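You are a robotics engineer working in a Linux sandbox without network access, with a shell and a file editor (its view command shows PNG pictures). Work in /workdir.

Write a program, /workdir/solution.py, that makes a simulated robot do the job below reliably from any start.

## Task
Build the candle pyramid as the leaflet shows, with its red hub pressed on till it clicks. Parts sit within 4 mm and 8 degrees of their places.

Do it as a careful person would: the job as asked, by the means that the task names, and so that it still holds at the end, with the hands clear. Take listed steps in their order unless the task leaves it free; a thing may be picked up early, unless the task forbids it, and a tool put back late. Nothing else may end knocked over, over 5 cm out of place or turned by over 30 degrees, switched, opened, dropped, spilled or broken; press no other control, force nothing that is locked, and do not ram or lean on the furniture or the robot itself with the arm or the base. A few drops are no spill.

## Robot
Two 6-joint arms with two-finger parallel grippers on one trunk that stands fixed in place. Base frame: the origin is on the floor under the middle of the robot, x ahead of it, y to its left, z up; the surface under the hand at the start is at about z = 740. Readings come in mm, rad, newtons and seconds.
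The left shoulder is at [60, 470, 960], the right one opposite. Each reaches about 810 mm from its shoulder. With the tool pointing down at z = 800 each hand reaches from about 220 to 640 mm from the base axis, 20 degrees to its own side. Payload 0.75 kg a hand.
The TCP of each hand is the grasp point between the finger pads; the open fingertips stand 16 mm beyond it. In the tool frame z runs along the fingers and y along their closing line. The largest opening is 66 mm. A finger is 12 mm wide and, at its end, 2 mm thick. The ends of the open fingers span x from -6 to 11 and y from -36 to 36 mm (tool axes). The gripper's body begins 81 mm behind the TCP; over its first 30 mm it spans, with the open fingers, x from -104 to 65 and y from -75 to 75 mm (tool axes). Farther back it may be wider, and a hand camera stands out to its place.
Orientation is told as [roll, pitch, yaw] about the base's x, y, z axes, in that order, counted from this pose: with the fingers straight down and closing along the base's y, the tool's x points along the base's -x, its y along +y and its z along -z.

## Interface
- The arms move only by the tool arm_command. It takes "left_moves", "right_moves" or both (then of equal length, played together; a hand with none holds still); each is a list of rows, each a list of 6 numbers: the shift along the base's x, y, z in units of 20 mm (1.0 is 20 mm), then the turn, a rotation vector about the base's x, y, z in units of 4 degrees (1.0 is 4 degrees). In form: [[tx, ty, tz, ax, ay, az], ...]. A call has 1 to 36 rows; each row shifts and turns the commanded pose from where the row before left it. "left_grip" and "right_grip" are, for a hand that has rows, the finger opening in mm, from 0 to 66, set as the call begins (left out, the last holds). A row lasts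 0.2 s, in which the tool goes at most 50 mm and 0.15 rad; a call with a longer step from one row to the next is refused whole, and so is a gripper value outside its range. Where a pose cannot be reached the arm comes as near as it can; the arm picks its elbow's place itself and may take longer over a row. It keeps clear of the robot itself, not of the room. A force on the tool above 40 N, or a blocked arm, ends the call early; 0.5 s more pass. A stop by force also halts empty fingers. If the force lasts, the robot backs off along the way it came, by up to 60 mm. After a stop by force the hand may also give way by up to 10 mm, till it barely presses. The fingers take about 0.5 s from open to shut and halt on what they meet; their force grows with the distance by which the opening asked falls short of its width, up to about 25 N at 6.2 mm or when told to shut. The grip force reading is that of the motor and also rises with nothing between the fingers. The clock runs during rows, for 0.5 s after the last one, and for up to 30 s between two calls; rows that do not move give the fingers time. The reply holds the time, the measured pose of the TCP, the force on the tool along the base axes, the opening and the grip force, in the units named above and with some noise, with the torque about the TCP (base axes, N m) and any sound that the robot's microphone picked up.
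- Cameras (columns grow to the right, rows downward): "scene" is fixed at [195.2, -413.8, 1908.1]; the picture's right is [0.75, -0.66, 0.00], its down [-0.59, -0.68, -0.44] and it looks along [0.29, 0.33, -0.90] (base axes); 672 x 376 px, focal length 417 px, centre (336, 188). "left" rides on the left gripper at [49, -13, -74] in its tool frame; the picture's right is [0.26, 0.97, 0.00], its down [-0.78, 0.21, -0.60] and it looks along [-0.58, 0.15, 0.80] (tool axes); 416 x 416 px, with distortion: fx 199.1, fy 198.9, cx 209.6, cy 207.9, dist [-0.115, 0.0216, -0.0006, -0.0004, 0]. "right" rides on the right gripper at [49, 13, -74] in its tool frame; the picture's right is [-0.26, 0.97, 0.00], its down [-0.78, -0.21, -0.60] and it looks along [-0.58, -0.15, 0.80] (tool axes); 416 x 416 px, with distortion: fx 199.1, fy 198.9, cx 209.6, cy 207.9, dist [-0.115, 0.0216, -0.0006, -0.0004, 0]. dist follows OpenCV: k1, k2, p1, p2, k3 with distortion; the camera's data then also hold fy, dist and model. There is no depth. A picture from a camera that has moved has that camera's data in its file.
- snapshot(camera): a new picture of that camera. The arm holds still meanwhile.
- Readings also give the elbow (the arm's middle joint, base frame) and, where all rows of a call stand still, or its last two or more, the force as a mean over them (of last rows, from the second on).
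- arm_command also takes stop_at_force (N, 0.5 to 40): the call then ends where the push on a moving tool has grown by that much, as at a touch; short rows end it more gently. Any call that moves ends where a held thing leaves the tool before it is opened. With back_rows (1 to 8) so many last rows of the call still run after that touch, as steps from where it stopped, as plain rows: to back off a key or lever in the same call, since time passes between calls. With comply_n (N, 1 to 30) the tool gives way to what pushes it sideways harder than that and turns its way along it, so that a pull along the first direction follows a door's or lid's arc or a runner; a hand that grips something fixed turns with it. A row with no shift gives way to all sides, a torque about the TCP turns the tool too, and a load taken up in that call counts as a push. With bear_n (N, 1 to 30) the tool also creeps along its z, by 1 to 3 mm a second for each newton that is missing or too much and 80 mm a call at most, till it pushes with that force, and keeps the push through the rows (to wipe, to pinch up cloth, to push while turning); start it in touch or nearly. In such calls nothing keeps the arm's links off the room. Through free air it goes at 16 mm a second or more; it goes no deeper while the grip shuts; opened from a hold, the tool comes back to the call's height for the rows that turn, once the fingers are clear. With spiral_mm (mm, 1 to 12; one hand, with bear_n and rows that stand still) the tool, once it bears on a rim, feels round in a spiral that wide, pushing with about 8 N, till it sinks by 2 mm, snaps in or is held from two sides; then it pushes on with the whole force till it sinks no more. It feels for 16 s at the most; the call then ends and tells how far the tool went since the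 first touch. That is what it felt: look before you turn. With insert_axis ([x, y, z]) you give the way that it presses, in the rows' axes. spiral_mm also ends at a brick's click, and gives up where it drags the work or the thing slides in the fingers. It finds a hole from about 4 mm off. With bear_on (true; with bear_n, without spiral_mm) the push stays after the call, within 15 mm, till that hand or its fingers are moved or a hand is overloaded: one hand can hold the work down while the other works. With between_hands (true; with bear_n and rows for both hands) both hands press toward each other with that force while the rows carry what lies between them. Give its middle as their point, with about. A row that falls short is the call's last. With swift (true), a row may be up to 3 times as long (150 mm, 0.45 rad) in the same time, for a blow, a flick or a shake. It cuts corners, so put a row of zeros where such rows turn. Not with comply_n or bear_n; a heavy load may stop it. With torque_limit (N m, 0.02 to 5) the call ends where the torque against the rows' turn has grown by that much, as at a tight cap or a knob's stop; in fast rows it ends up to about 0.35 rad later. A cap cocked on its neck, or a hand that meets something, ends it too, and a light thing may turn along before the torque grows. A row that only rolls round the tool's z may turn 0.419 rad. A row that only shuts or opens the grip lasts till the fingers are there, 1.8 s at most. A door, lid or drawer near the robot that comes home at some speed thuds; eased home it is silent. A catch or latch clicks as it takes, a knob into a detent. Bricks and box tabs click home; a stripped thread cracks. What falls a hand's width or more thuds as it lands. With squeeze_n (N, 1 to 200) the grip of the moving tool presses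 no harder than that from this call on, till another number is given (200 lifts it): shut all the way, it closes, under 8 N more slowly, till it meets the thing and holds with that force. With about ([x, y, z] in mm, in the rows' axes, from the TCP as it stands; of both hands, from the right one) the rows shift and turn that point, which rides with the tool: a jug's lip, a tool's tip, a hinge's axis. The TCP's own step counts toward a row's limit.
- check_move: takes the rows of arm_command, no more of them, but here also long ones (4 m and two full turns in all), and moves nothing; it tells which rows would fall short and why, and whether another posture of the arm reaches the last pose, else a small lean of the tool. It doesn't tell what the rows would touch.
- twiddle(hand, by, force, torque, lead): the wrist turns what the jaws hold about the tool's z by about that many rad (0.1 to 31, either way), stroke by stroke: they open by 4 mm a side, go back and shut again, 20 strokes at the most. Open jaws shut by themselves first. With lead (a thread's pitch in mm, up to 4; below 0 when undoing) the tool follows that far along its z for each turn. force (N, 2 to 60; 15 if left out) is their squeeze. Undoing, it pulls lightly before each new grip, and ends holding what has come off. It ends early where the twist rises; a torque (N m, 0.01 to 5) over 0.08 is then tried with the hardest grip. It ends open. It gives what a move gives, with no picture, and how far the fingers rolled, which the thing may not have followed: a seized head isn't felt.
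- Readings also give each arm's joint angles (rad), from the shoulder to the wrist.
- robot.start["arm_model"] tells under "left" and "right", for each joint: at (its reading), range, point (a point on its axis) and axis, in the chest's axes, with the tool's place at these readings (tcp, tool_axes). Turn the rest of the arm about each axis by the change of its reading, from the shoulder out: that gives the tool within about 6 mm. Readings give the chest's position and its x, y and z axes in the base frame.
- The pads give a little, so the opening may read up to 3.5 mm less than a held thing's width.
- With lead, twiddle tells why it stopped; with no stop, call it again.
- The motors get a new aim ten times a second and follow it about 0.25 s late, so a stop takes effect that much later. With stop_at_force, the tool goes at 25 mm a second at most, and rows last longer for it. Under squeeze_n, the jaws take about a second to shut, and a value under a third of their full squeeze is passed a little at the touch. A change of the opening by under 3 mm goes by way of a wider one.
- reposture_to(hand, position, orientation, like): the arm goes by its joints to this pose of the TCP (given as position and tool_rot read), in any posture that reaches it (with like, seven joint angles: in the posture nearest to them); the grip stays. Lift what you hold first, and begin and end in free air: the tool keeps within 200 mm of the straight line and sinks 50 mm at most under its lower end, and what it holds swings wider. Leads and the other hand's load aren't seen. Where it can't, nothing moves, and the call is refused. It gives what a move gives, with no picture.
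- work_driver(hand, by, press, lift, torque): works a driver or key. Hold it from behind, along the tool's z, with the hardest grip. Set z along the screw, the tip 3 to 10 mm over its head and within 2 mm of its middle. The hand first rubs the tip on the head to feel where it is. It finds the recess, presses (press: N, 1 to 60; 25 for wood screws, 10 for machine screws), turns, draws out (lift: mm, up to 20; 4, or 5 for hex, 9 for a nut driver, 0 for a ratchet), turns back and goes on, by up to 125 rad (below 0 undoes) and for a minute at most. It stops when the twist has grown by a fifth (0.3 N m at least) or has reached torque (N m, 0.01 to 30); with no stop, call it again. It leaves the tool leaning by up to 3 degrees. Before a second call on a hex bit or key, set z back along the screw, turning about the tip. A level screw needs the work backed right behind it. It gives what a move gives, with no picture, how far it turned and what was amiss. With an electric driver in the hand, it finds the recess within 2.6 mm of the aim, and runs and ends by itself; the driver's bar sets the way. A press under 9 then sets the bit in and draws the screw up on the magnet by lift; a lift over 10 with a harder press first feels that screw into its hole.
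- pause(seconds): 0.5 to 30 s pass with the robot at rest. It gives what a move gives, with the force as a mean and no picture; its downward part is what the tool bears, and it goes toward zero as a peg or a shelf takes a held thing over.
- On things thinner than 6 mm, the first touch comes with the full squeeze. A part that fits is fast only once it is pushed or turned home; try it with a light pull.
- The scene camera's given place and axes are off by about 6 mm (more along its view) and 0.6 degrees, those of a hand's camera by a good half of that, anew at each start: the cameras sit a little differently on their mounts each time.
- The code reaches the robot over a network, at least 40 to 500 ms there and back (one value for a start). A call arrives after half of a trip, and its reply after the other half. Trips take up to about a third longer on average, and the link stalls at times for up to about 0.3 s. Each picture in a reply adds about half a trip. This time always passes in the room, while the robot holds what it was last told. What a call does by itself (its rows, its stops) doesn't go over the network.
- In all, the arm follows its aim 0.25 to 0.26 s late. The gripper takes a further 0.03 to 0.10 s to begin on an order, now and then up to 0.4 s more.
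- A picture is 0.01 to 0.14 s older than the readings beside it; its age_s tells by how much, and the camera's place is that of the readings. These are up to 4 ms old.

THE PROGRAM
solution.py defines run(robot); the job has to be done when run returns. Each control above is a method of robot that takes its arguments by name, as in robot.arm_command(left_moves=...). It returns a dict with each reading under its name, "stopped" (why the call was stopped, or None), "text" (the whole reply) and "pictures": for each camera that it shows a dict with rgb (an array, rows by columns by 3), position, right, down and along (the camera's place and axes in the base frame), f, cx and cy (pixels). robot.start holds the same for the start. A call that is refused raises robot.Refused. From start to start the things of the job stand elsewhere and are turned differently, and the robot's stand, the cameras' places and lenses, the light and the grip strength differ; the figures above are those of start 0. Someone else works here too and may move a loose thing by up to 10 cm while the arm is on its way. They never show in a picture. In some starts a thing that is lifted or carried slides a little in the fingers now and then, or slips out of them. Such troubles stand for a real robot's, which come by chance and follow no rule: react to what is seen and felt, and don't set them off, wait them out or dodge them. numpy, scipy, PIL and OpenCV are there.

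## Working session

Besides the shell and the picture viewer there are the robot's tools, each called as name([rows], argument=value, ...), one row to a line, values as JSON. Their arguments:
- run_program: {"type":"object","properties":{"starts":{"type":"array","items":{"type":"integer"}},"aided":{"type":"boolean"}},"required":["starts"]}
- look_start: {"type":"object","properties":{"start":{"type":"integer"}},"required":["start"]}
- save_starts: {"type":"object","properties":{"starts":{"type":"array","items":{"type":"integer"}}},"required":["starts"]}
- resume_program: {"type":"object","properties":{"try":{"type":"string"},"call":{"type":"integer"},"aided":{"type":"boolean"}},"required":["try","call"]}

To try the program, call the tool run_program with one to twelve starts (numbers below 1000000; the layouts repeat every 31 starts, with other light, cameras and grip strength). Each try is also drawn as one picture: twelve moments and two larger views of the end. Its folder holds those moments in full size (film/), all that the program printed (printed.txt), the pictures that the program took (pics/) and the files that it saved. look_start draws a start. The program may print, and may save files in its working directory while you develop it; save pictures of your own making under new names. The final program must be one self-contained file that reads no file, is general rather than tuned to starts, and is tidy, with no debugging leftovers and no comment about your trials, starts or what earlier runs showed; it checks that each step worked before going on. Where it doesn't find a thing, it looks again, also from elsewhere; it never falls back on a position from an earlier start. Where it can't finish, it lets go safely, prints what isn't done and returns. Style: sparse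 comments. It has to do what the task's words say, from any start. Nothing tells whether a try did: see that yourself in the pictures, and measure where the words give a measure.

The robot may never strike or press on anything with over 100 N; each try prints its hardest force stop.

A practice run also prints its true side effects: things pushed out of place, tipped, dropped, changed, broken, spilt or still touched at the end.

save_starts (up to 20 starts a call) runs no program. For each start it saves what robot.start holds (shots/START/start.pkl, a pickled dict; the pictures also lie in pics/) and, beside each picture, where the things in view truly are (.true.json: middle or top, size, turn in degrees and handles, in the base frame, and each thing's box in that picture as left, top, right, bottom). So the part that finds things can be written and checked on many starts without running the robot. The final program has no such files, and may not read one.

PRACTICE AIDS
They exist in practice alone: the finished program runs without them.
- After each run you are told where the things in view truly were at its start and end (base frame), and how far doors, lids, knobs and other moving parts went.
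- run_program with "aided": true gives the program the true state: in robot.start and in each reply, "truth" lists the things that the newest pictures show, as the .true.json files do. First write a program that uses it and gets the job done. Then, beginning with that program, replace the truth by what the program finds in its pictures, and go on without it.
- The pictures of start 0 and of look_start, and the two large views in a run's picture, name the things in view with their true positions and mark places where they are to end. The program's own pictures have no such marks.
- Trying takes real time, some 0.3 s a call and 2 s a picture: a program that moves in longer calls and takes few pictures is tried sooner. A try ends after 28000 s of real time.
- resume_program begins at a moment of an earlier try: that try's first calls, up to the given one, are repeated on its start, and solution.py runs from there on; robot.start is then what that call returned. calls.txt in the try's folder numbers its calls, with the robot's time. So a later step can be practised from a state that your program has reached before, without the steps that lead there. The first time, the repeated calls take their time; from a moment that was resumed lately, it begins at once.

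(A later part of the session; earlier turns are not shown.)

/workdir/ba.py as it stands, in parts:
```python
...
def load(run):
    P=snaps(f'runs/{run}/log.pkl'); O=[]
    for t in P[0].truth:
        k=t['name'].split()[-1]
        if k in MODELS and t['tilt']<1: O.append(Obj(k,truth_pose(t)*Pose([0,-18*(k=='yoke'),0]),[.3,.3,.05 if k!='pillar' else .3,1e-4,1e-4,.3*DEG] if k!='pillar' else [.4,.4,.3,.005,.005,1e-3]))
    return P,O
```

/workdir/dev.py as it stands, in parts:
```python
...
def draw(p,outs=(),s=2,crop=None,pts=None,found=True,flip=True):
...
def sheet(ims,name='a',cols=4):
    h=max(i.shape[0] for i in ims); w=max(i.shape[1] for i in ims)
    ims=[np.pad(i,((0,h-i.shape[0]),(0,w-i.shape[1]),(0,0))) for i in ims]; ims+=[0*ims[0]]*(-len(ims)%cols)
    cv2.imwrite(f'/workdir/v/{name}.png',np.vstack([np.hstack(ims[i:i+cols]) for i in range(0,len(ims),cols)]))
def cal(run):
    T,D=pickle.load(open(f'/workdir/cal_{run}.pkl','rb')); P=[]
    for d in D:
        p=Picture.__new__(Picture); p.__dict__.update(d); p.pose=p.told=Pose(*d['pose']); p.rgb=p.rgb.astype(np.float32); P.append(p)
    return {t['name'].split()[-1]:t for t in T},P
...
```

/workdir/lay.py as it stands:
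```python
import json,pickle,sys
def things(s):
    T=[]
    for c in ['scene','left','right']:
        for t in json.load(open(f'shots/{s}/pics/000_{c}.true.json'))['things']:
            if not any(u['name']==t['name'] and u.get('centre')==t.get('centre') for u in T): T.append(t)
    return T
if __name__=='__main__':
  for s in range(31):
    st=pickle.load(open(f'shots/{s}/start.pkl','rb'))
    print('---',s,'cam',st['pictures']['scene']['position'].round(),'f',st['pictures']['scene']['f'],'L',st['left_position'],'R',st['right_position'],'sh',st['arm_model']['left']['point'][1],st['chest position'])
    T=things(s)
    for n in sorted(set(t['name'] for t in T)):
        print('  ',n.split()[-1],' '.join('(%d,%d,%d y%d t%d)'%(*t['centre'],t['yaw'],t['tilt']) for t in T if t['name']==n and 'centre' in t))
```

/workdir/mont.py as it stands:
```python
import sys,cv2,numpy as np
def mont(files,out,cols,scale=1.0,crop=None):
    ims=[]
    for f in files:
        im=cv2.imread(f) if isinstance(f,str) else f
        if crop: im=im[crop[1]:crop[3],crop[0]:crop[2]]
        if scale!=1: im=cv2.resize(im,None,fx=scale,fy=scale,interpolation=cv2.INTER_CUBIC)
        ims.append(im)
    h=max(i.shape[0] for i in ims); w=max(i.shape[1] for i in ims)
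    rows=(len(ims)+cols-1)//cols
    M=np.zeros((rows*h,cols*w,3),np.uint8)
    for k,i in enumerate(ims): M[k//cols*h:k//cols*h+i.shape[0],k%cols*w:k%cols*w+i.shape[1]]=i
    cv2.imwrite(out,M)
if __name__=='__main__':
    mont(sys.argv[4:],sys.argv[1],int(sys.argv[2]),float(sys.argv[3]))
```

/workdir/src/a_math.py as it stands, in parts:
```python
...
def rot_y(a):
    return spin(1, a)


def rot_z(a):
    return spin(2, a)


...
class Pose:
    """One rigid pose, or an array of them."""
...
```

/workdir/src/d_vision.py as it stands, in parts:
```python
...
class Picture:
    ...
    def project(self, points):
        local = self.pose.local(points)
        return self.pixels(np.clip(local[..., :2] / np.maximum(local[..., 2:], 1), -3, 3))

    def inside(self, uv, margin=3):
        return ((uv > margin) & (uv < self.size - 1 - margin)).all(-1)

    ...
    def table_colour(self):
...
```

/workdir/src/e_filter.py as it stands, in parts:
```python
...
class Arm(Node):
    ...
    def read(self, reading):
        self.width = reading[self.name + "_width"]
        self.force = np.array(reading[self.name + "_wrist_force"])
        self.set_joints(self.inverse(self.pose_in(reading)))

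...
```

View /workdir/start0/pics/000_scene.png

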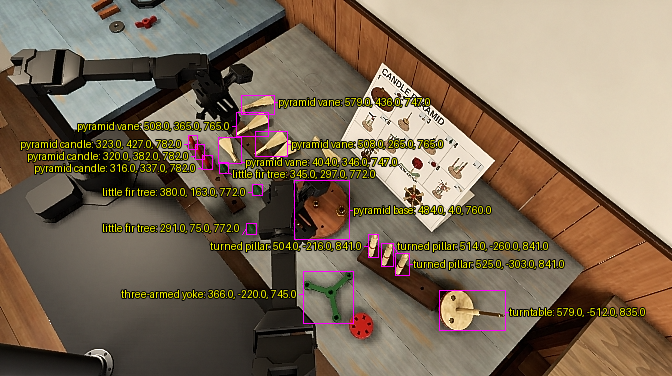

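```bash
cd /workdir; ls -lat v | head -30; ls pics | head; ls runs/011_start5 runs/011_start5/pics | head -80; cat shots/0/pics/000_scene.true.json | head -c 1500; cat mkcal.py
```

```text
total 11916
-rw-r--r-- 1 agent agent 2893221 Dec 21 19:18 a.png
drwxr-xr-x 9 agent agent    4096 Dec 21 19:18 ..
-rw-r--r-- 1 agent agent 1857388 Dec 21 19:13 s5.png
drwxr-xr-x 2 agent agent    4096 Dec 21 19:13 .
-rw-r--r-- 1 agent agent 1931314 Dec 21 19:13 s7.png
-rw-r--r-- 1 agent agent 3310430 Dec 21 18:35 b.png
-rw-r--r-- 1 agent agent 2187472 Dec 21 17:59 c.png
runs/011_start5:
calls.txt
film
film.png
log.pkl
out.txt
pics
printed.txt
solution.py

runs/011_start5/pics:
000_left.json
000_left.png
000_right.json
000_right.png
000_scene.json
000_scene.png
004_scene.json
004_scene.png
006_left.json
006_left.png
009_left.json
009_left.png
012_left.json
012_left.png
017_right.json
017_right.png
020_right.json
020_right.png
023_right.json
023_right.png
027_left.json
027_left.png
029_left.json
029_left.png
035_left.json
035_left.png
037_left.json
037_left.png
042_left.json
042_left.png
044_left.json
044_left.png
046_left.json
046_left.png
048_left.json
048_left.png
051_left.json
051_left.png
053_left.json
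053_left.png
056_right.json
056_right.png
058_right.json
058_right.png
062_right.json
062_right.png
066_right.json
066_right.png
075_left.json
075_left.png
079_right.json
079_right.png
081_right.json
081_right.png
083_right.json
083_right.png
085_right.json
085_right.png
088_right.json
088_right.png
090_right.json
090_right.png
093_left.json
093_left.png
095_left.json
095_left.png
098_left.json
098_left.png
106_right.json
{"time_s": 0.0, "things": [{"name": "pyramid base", "centre": [484.0, 4.0, 760.0], "size": [200.0, 200.0, 40.0], "yaw": -85.0, "tilt": 0, "foot_top_z": [740.0, 780.0], "box": [294, 180, 349, 239]}, {"name": "turntable", "centre": [579.0, -512.0, 835.0], "size": [104.0, 104.0, 208.0], "yaw": 41.0, "tilt": 25, "foot_top_z": [711.0, 959.0], "box": [439, 290, 505, 330]}, {"name": "little fir tree", "centre": [380.0, 163.0, 772.0], "size": [28.0, 28.0, 64.0], "yaw": -178.0, "tilt": 0, "foot_top_z": [740.0, 804.0], "box": [252, 184, 262, 195]}, {"name": "pyramid candle", "centre": [323.0, 427.0, 782.0], "size": [14.0, 14.0, 75.0], "yaw": -94.0, "tilt": 0, "foot_top_z": [745.0, 820.0], "box": [188, 135, 197, 149]}, {"name": "little fir tree", "centre": [345.0, 297.0, 772.0], "size": [28.0, 28.0, 64.0], "yaw": -118.0, "tilt": 0, "foot_top_z": [740.0, 804.0], "box": [219, 162, 228, 173]}, {"name": "pyramid candle", "centre": [320.0, 382.0, 782.0], "size": [14.0, 14.0, 75.0], "yaw": -94.0, "tilt": 0, "foot_top_z": [745.0, 820.0], "box": [195, 144, 204, 159]}, {"name": "little fir tree", "centre": [291.0, 75.0, 772.0], "size": [28.0, 28.0, 64.0], "yaw": 111.0, "tilt": 0, "foot_top_z": [740.0, 804.0], "box": [246, 223, 256, 234]}, {"name": "pyramid candle", "centre": [316.0, 337.0, 782.0], "size": [14.0, 14.0, 75.0], "yaw": -94.0, "tilt": 0, "foot_top_z": [745.0, 820.0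], "box": [202, 155, 212, 169]}, {"name": "turned pillar", "centre": [504.0, -216.0, 841.0], "size": [16.0, 16.0, 174.0],from dev import *
for run in sys.argv[1:]:
    E,P=replay(run); L=pickle.load(open(f'runs/{run}/log.pkl','rb'))
    I=[(i,e[2].get('tag'),e[2].get('truth')) for i,e in enumerate(L) if e[0] in('start','snapshot') for n in e[2]['pictures']]
    for p,(i,t,tr) in zip(P,I): p.rgb=p.rgb.astype(np.uint8); p.__dict__.pop('codes',None); p.fits={}; p.scene=None; p.i=i; p.tag=t; p.truth=tr
    pickle.dump((E.truth,[dict(p.__dict__,pose=(p.pose.p,p.pose.R),told=None,arms={k:(a[0].p,a[0].R,a[1],a[2]) for k,a in p.arms.items()}) for p in P]),open(f'cal_{run}.pkl','wb'))
```

```bash
cd /workdir; cat > t16.py <<'E'
from dev import *
T,P=cal('011_start7')
print([(i,p.name[0],p.tag) for i,p in enumerate(P)])
ims=[draw(p,(),0.9) for p in P if p.name!='scene' and p.tag and ('shown' in p.tag or 'above' in p.tag)]
sheet(ims[:20],cols=5)
E
python t16.py
```

```text
[(0, 's', None), (1, 'r', None), (2, 'l', None), (3, 's', None), (4, 'l', 'base'), (5, 'l', 'base'), (6, 'l', 'base'), (7, 'r', 'base'), (8, 'r', 'base'), (9, 'r', 'base'), (10, 'l', 'tree above'), (11, 'l', 'tree near'), (12, 'l', 'candle above'), (13, 'l', 'candle near'), (14, 'l', 'vane above'), (15, 'l', 'vane near'), (16, 'l', 'vane at'), (17, 'l', 'vane held'), (18, 'l', 'vane lifted'), (19, 'l', 'vane own'), (20, 'r', 'vane shown'), (21, 'r', 'vane shown'), (22, 'r', 'vane shown'), (23, 'r', 'vane shown'), (24, 'l', 'vane left'), (25, 'r', 'hub above'), (26, 'r', 'hub near'), (27, 'r', 'hub at'), (28, 'r', 'hub held'), (29, 'r', 'hub lifted'), (30, 'r', 'hub own'), (31, 'l', 'hub shown'), (32, 'l', 'hub shown'), (33, 'l', 'hub shown'), (34, 'l', 'hub shown'), (35, 'r', 'hub left'), (36, 'r', 'turntable above'),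 (37, 'r', 'turntable near'), (38, 'r', 'turntable at'), (39, 'r', 'turntable held'), (40, 'r', 'turntable lifted'), (41, 'r', 'turntable own'), (42, 'l', 'turntable shown'), (43, 'l', 'turntable shown'), (44, 'l', 'turntable shown'), (45, 'l', 'turntable shown'), (46, 'r', 'turntable left'), (47, 'r', 'pillar above'), (48, 'r', 'pillar near')]
```

View /workdir/v/a.png

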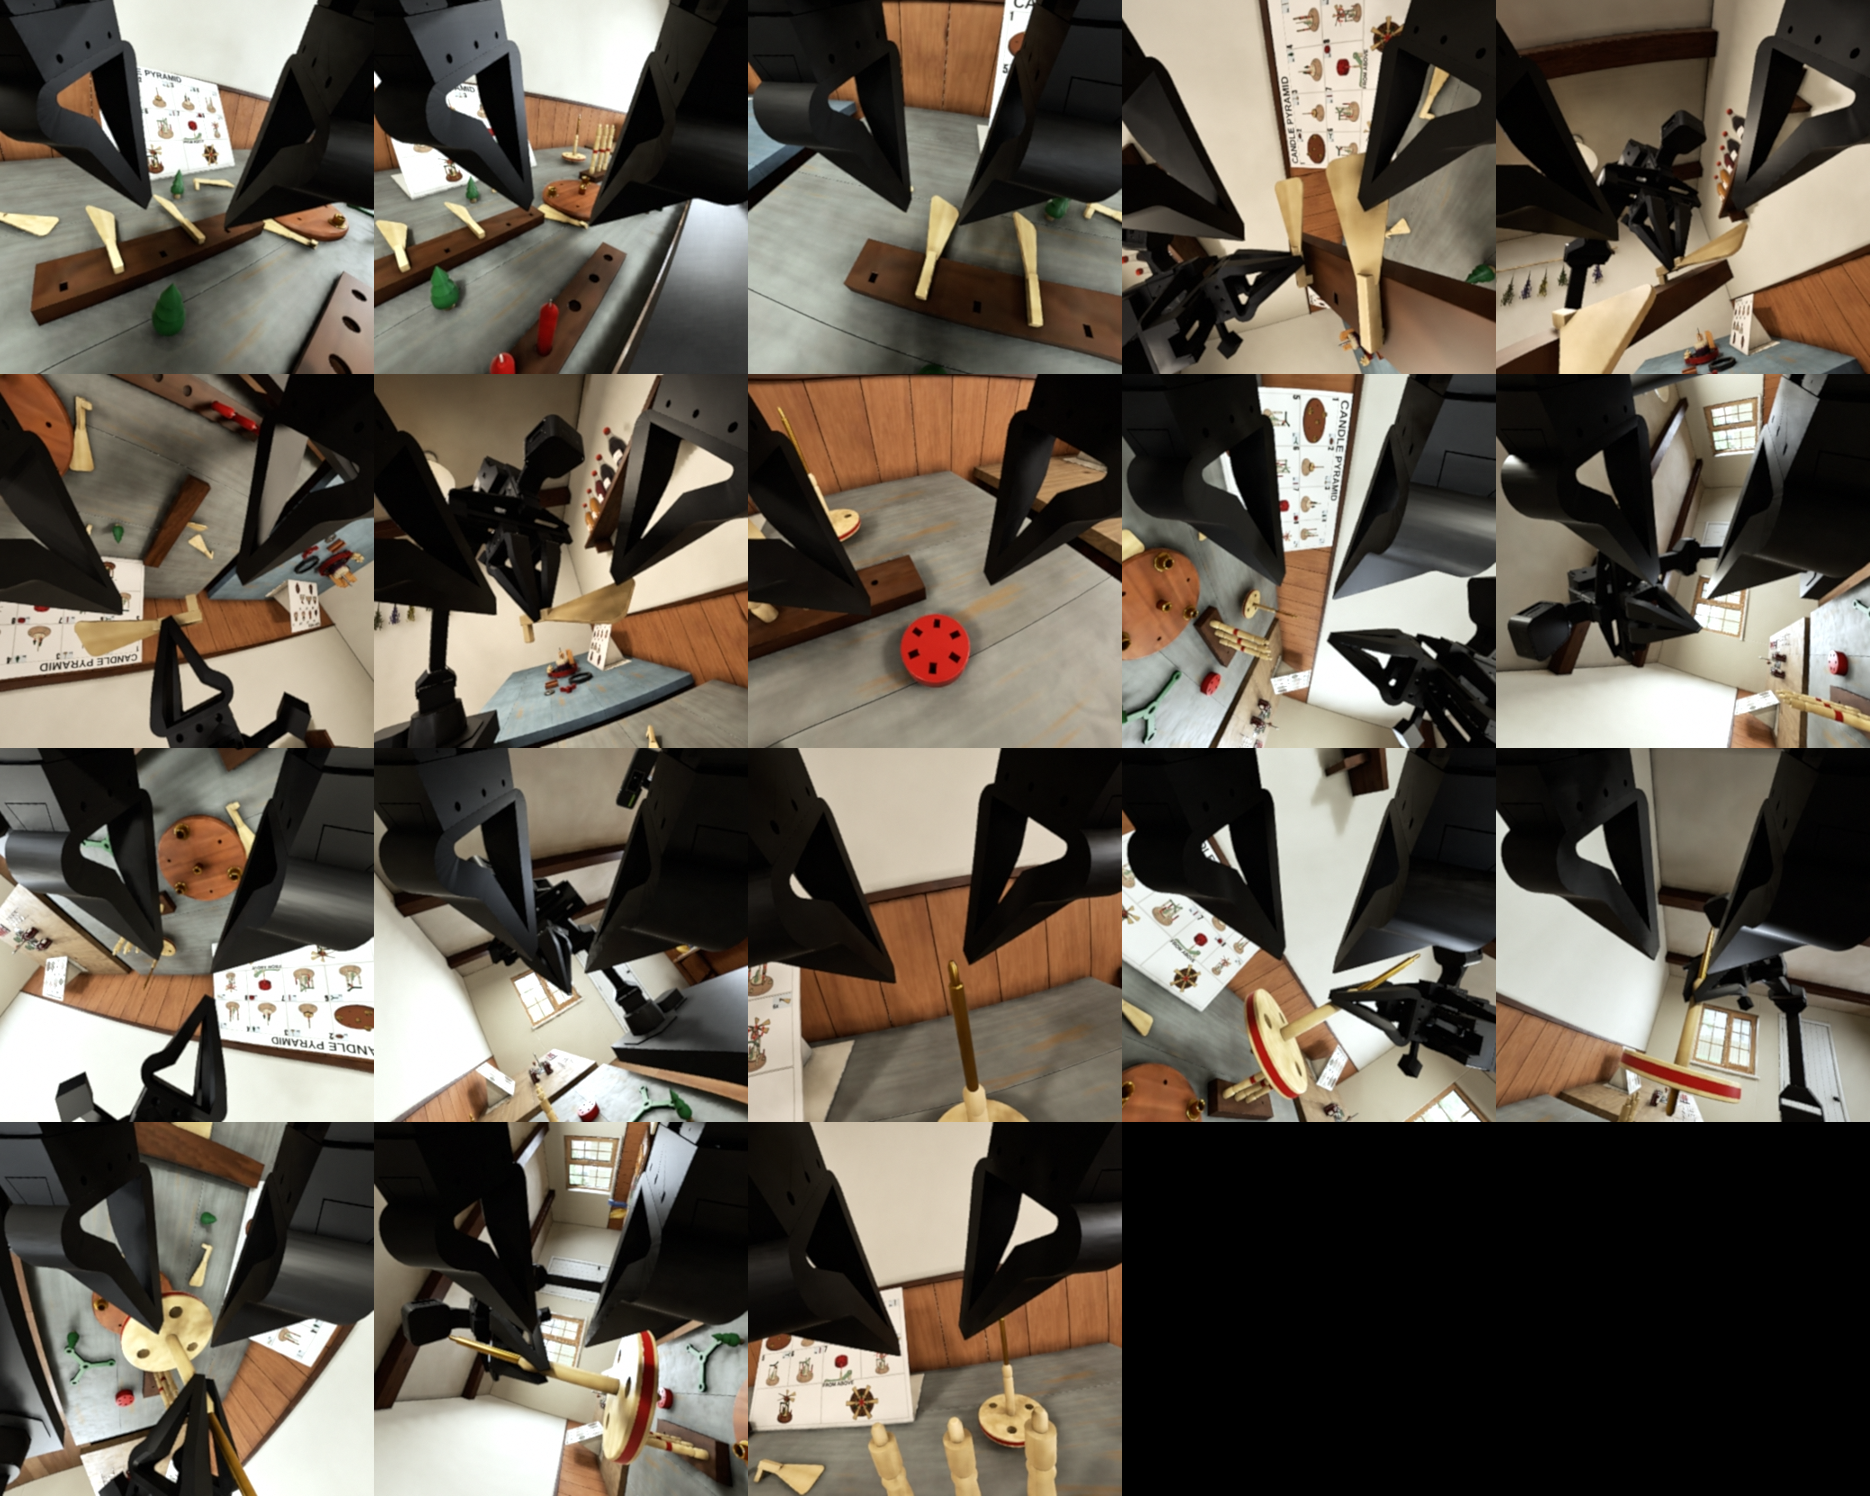

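```bash
cd /workdir; python - <<'E'
from dev import *
import glob
best=[]
for run in ('005_start0','007_start3','007_start40','007_start52'):
    T,P=cal(run)
    for i,p in enumerate(P):
        if p.name!='scene':
            best.append(((p.rgb.min(2)>200).mean(),run,i))
print(sorted(best)[::-1][:5])
for r in ('003_start0','004_start0'): print(r,os.listdir(f'runs/{r}/pics'))
E
ls runs/003_start0 runs/004_start0
```

```text
[(np.float64(0.23187869822485208), '007_start3', 74), (np.float64(0.2118273853550296), '007_start3', 73), (np.float64(0.20058824889053253), '007_start52', 78), (np.float64(0.20033977440828402), '007_start3', 77), (np.float64(0.1990858450443787), '007_start3', 75)]
003_start0 ['004_right.png', '011_right.json', '004_right.json', '000_scene.png', '017_scene.json', '000_left.json', '000_left.png', '000_scene.json', '013_right.json', '011_right.png', '009_right.json', '000_right.png', '017_scene.png', '002_right.png', '009_right.png', '002_right.json', '006_right.json', '006_right.png', '013_right.png', '000_right.json']
004_start0 ['016_right.json', '004_right.png', '011_right.json', '004_right.json', '000_scene.png', '000_left.json', '000_left.png', '000_scene.json', '013_right.json', '011_right.png', '016_right.png', '009_right.json', '000_right.png', '009_right.png', '006_right.json', '006_right.png', '013_right.png', '000_right.json']
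runs/003_start0:
calls.txt
film
film.png
pics
printed.txt
solution.py

runs/004_start0:
calls.txt
film
film.png
log.pkl
pics
printed.txt
solution.py
```

```bash
cd /workdir; python mont.py v/a.png 3 1.5 runs/004_start0/pics/0{04,06,09,11,13,16}_right.png
```

```text
(no output)
```

View /workdir/v/a.png

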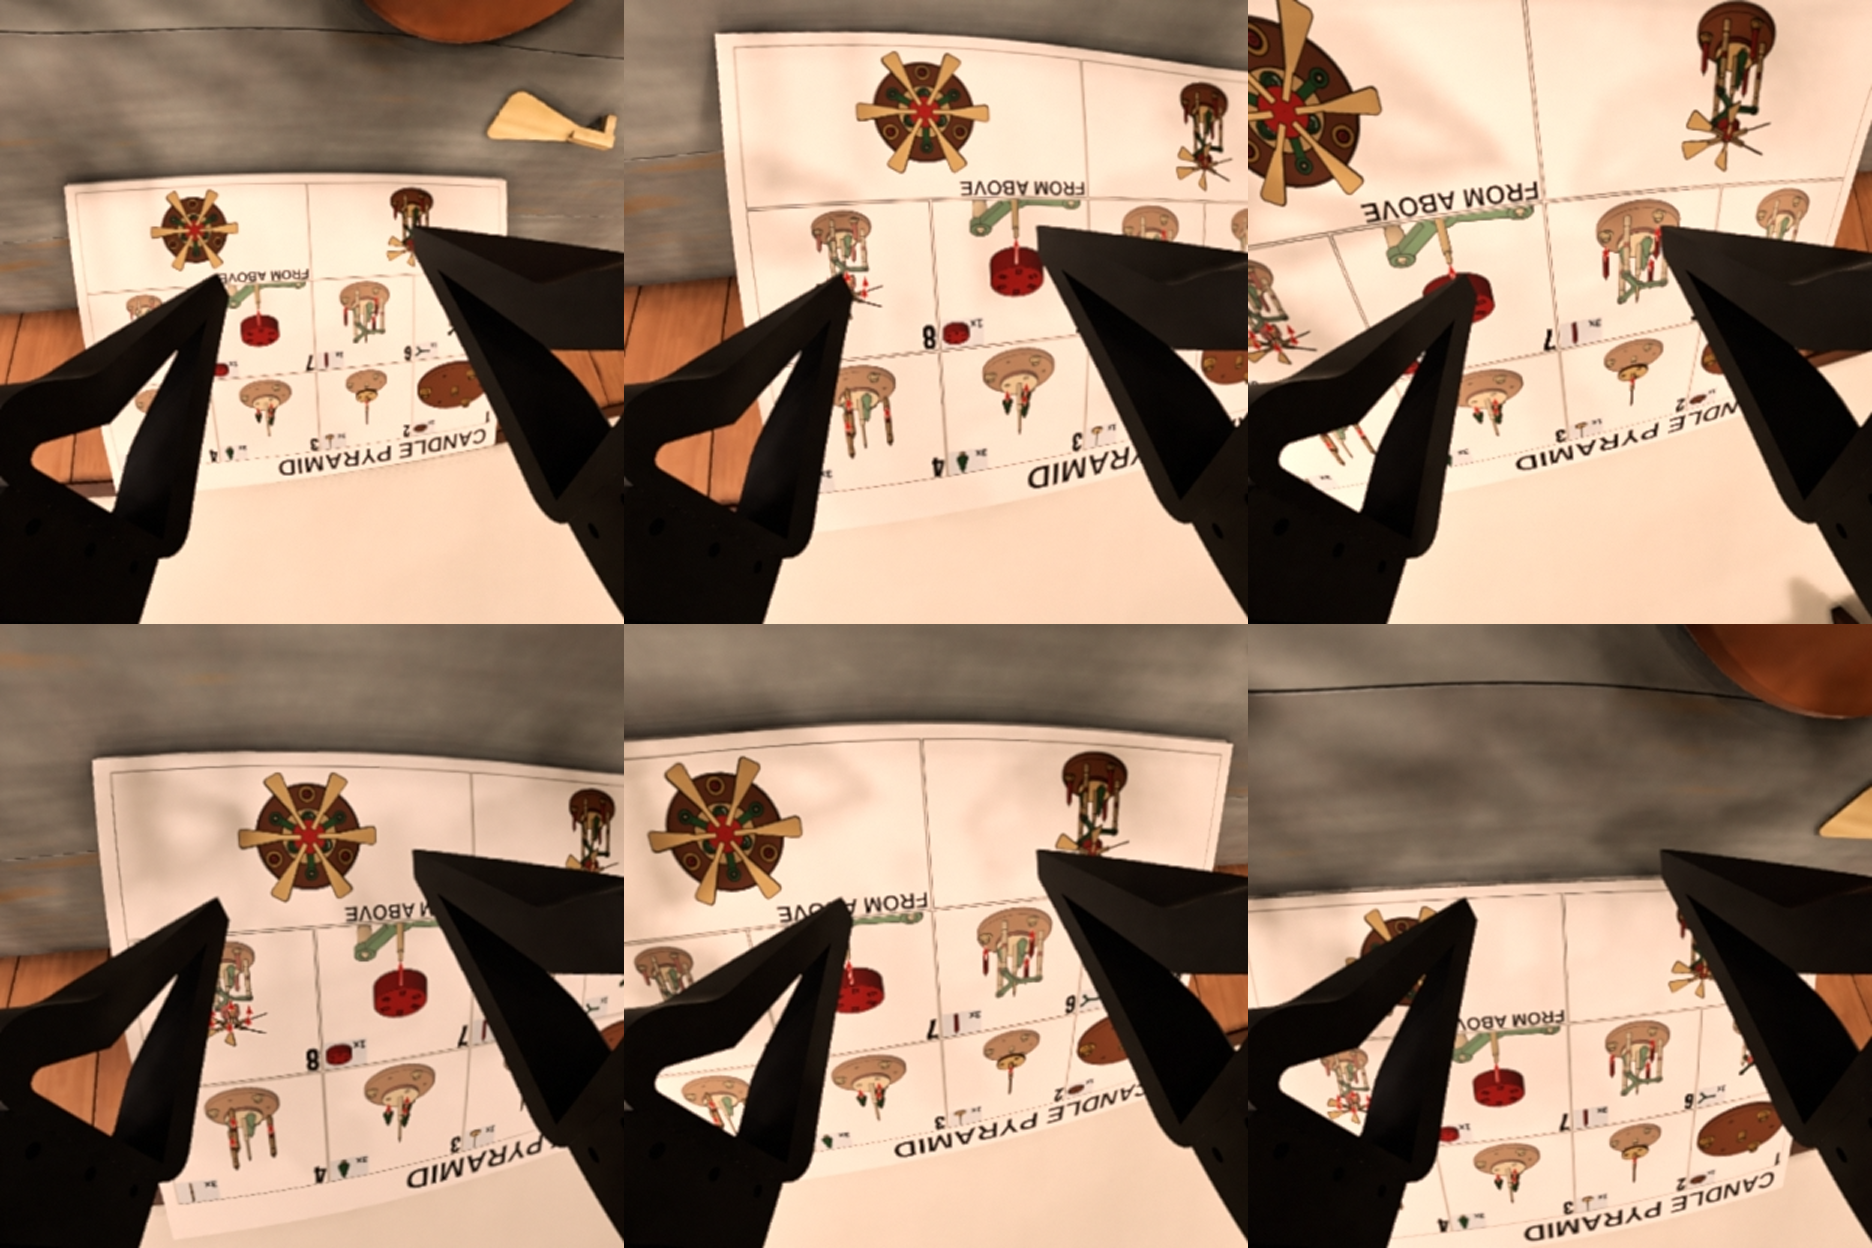

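```bash
cd /workdir; python mont.py v/a.png 4 0.7 $(for s in 1 2 3 4 9 10 12 14 16 19 22 25; do echo shots/$s/pics/000_scene.png; done)
```

```text
(no output)
```

View /workdir/v/a.png

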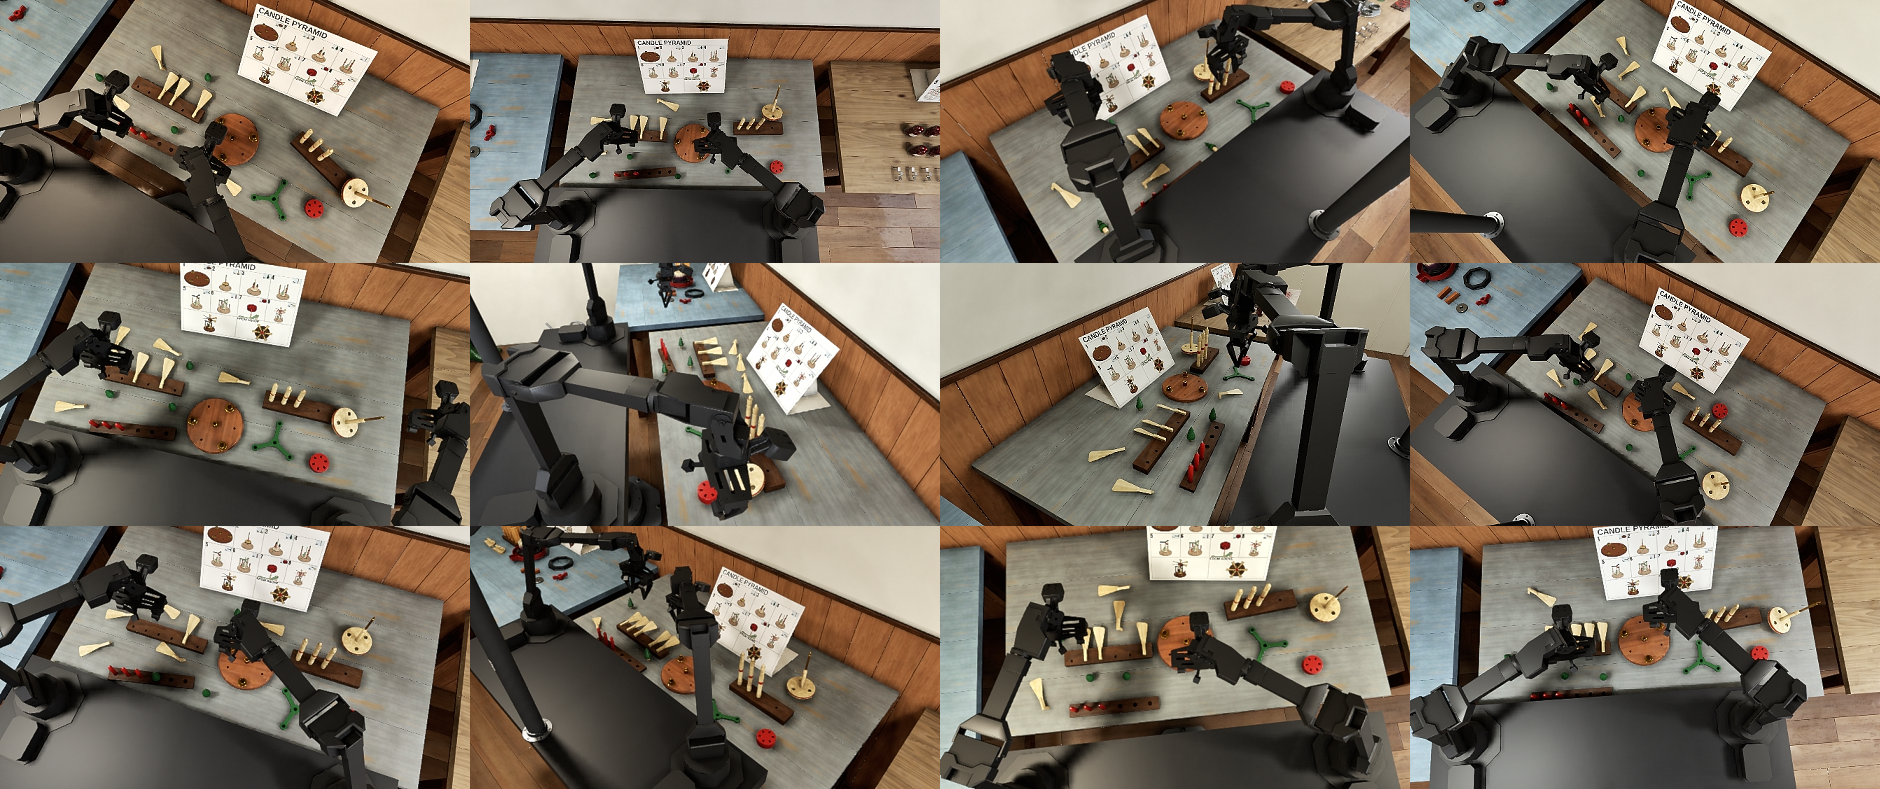

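```bash
cd /workdir; cat > t17.py <<'E'
from dev import *
from scipy.optimize import least_squares
from lay import things
for s in range(31):
    st=pickle.load(open(f'shots/{s}/start.pkl','rb')); p=Picture('scene',st['pictures']['scene']); p.white=p.table_colour()
    m=((p.rgb/p.white).min(2)>1.3).astype(np.uint8)
    m=cv2.morphologyEx(m,cv2.MORPH_OPEN,np.ones((2,2)))
    n,lab,stt,cen=cv2.connectedComponentsWithStats(m)
    B=[t for t in things(s) if t['name'].endswith('base')][0]['centre']
    c=p.project(vec(800,B[1],850)); 
    ks=[k for k in range(1,n) if stt[k,4]>1500]
    if not ks: continue
    k=min(ks,key=lambda k:norm(cen[k]-c))
    hull=cv2.convexHull(np.argwhere(lab==k)[:,::-1].astype(np.int32)); q=cv2.approxPolyDP(hull,5,True)[:,0].astype(float)
    if len(q)!=4 or not p.inside(q,2).all(): print(s,'-'); continue
    def f(x):
        P=Pose((x[0],x[1],740),rot_z(x[2])@rot_y(x[5]))([(0,a*x[3]/2,b*x[4]) for a in(-1,1) for b in (0,1)])
        uv=p.project(P); return (uv-q[norm(uv[:,None]-q,axis=2).argmin(1)]).ravel()
    r=min((least_squares(f,[700,y,0,400,330,.6]) for y in (-200,-100,0,100,200)),key=lambda r:r.cost)
    print(s,(r.x/[1,1,DEG,1,1,DEG]).round(),round(r.cost,1),B[:2])
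E
python t17.py
```

```text
0 -
1 [745.   5.   0.   0. 329.  21.] 0.0 [501.0, -103.0]
2 [ 665. -192.    0.    0.  296.   30.] 0.0 [409.0, -51.0]
3 -
4 -
5 [675. 161.   1.  -0. 286.  34.] 0.0 [409.0, -133.0]
6 [678. -77.   2.  -0. 313.  22.] 0.0 [466.0, 39.0]
7 -
8 -
9 -
10 [ 779. -130.   -2.   -0.  305.   25.] 0.0 [498.0, 12.0]
11 [715.  83.   0.  -0. 300.  29.] 0.0 [489.0, -61.0]
12 [704. 116.  -1.   0. 299.  28.] 0.0 [528.0, -118.0]
13 [713. 111.  -0.   0. 301.  25.] 0.0 [502.0, -86.0]
14 [679. 101.   0.   0. 293.  32.] 0.0 [417.0, -94.0]
15 -
16 -
17 -
19 -
20 -
21 -
22 -
23 -
24 -
25 -
26 -
27 -
28 -
29 -
30 [ 631. -171.    0.    0.  300.   30.] 0.0 [340.0, 42.0]
```

```bash
cd /workdir; python - <<'E'
import re
s=open('t17.py').read()
s=s.replace("def f(x):","def f(x,q):").replace("for a in(-1,1) for b in (0,1)]","for a,b in((-1,0),(1,0),(1,1),(-1,1))]").replace("(uv-q[norm(uv[:,None]-q,axis=2).argmin(1)])","(uv-q)")
s=s.replace("least_squares(f,[700,y,0,400,330,.6]) for y in (-200,-100,0,100,200)),key=lambda r:r.cost)","least_squares(f,[700,0,0,400,330,.6],args=(np.roll(q[::d],y,0),),bounds=([500,-400,-.5,200,100,0],[900,400,.5,600,600,1.2])) for y in range(4) for d in (1,-1)),key=lambda r:r.cost)")
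open('t17.py','w').write(s)
E
python t17.py | grep -v -- '-$'
```

```text
1 [ 763. -202.    5.  417.  299.   30.] 0.1 [501.0, -103.0]
2 [659.  15.   1. 418. 292.  33.] 0.5 [409.0, -51.0]
5 [662. -51.  -3. 424. 294.  31.] 0.1 [409.0, -133.0]
6 [665. 133.   3. 421. 297.  30.] 0.1 [466.0, 39.0]
10 [762.  78.   5. 416. 300.  29.] 0.3 [498.0, 12.0]
11 [ 717. -127.    1.  420.  300.   29.] 0.1 [489.0, -61.0]
12 [686. -89.  -5. 414. 299.  30.] 0.2 [528.0, -118.0]
13 [683. -95.  -8. 418. 298.  30.] 0.0 [502.0, -86.0]
14 [ 673. -109.   -2.  420.  299.   29.] 0.2 [417.0, -94.0]
30 [632.  40.  -0. 421. 301.  30.] 0.1 [340.0, 42.0]
```

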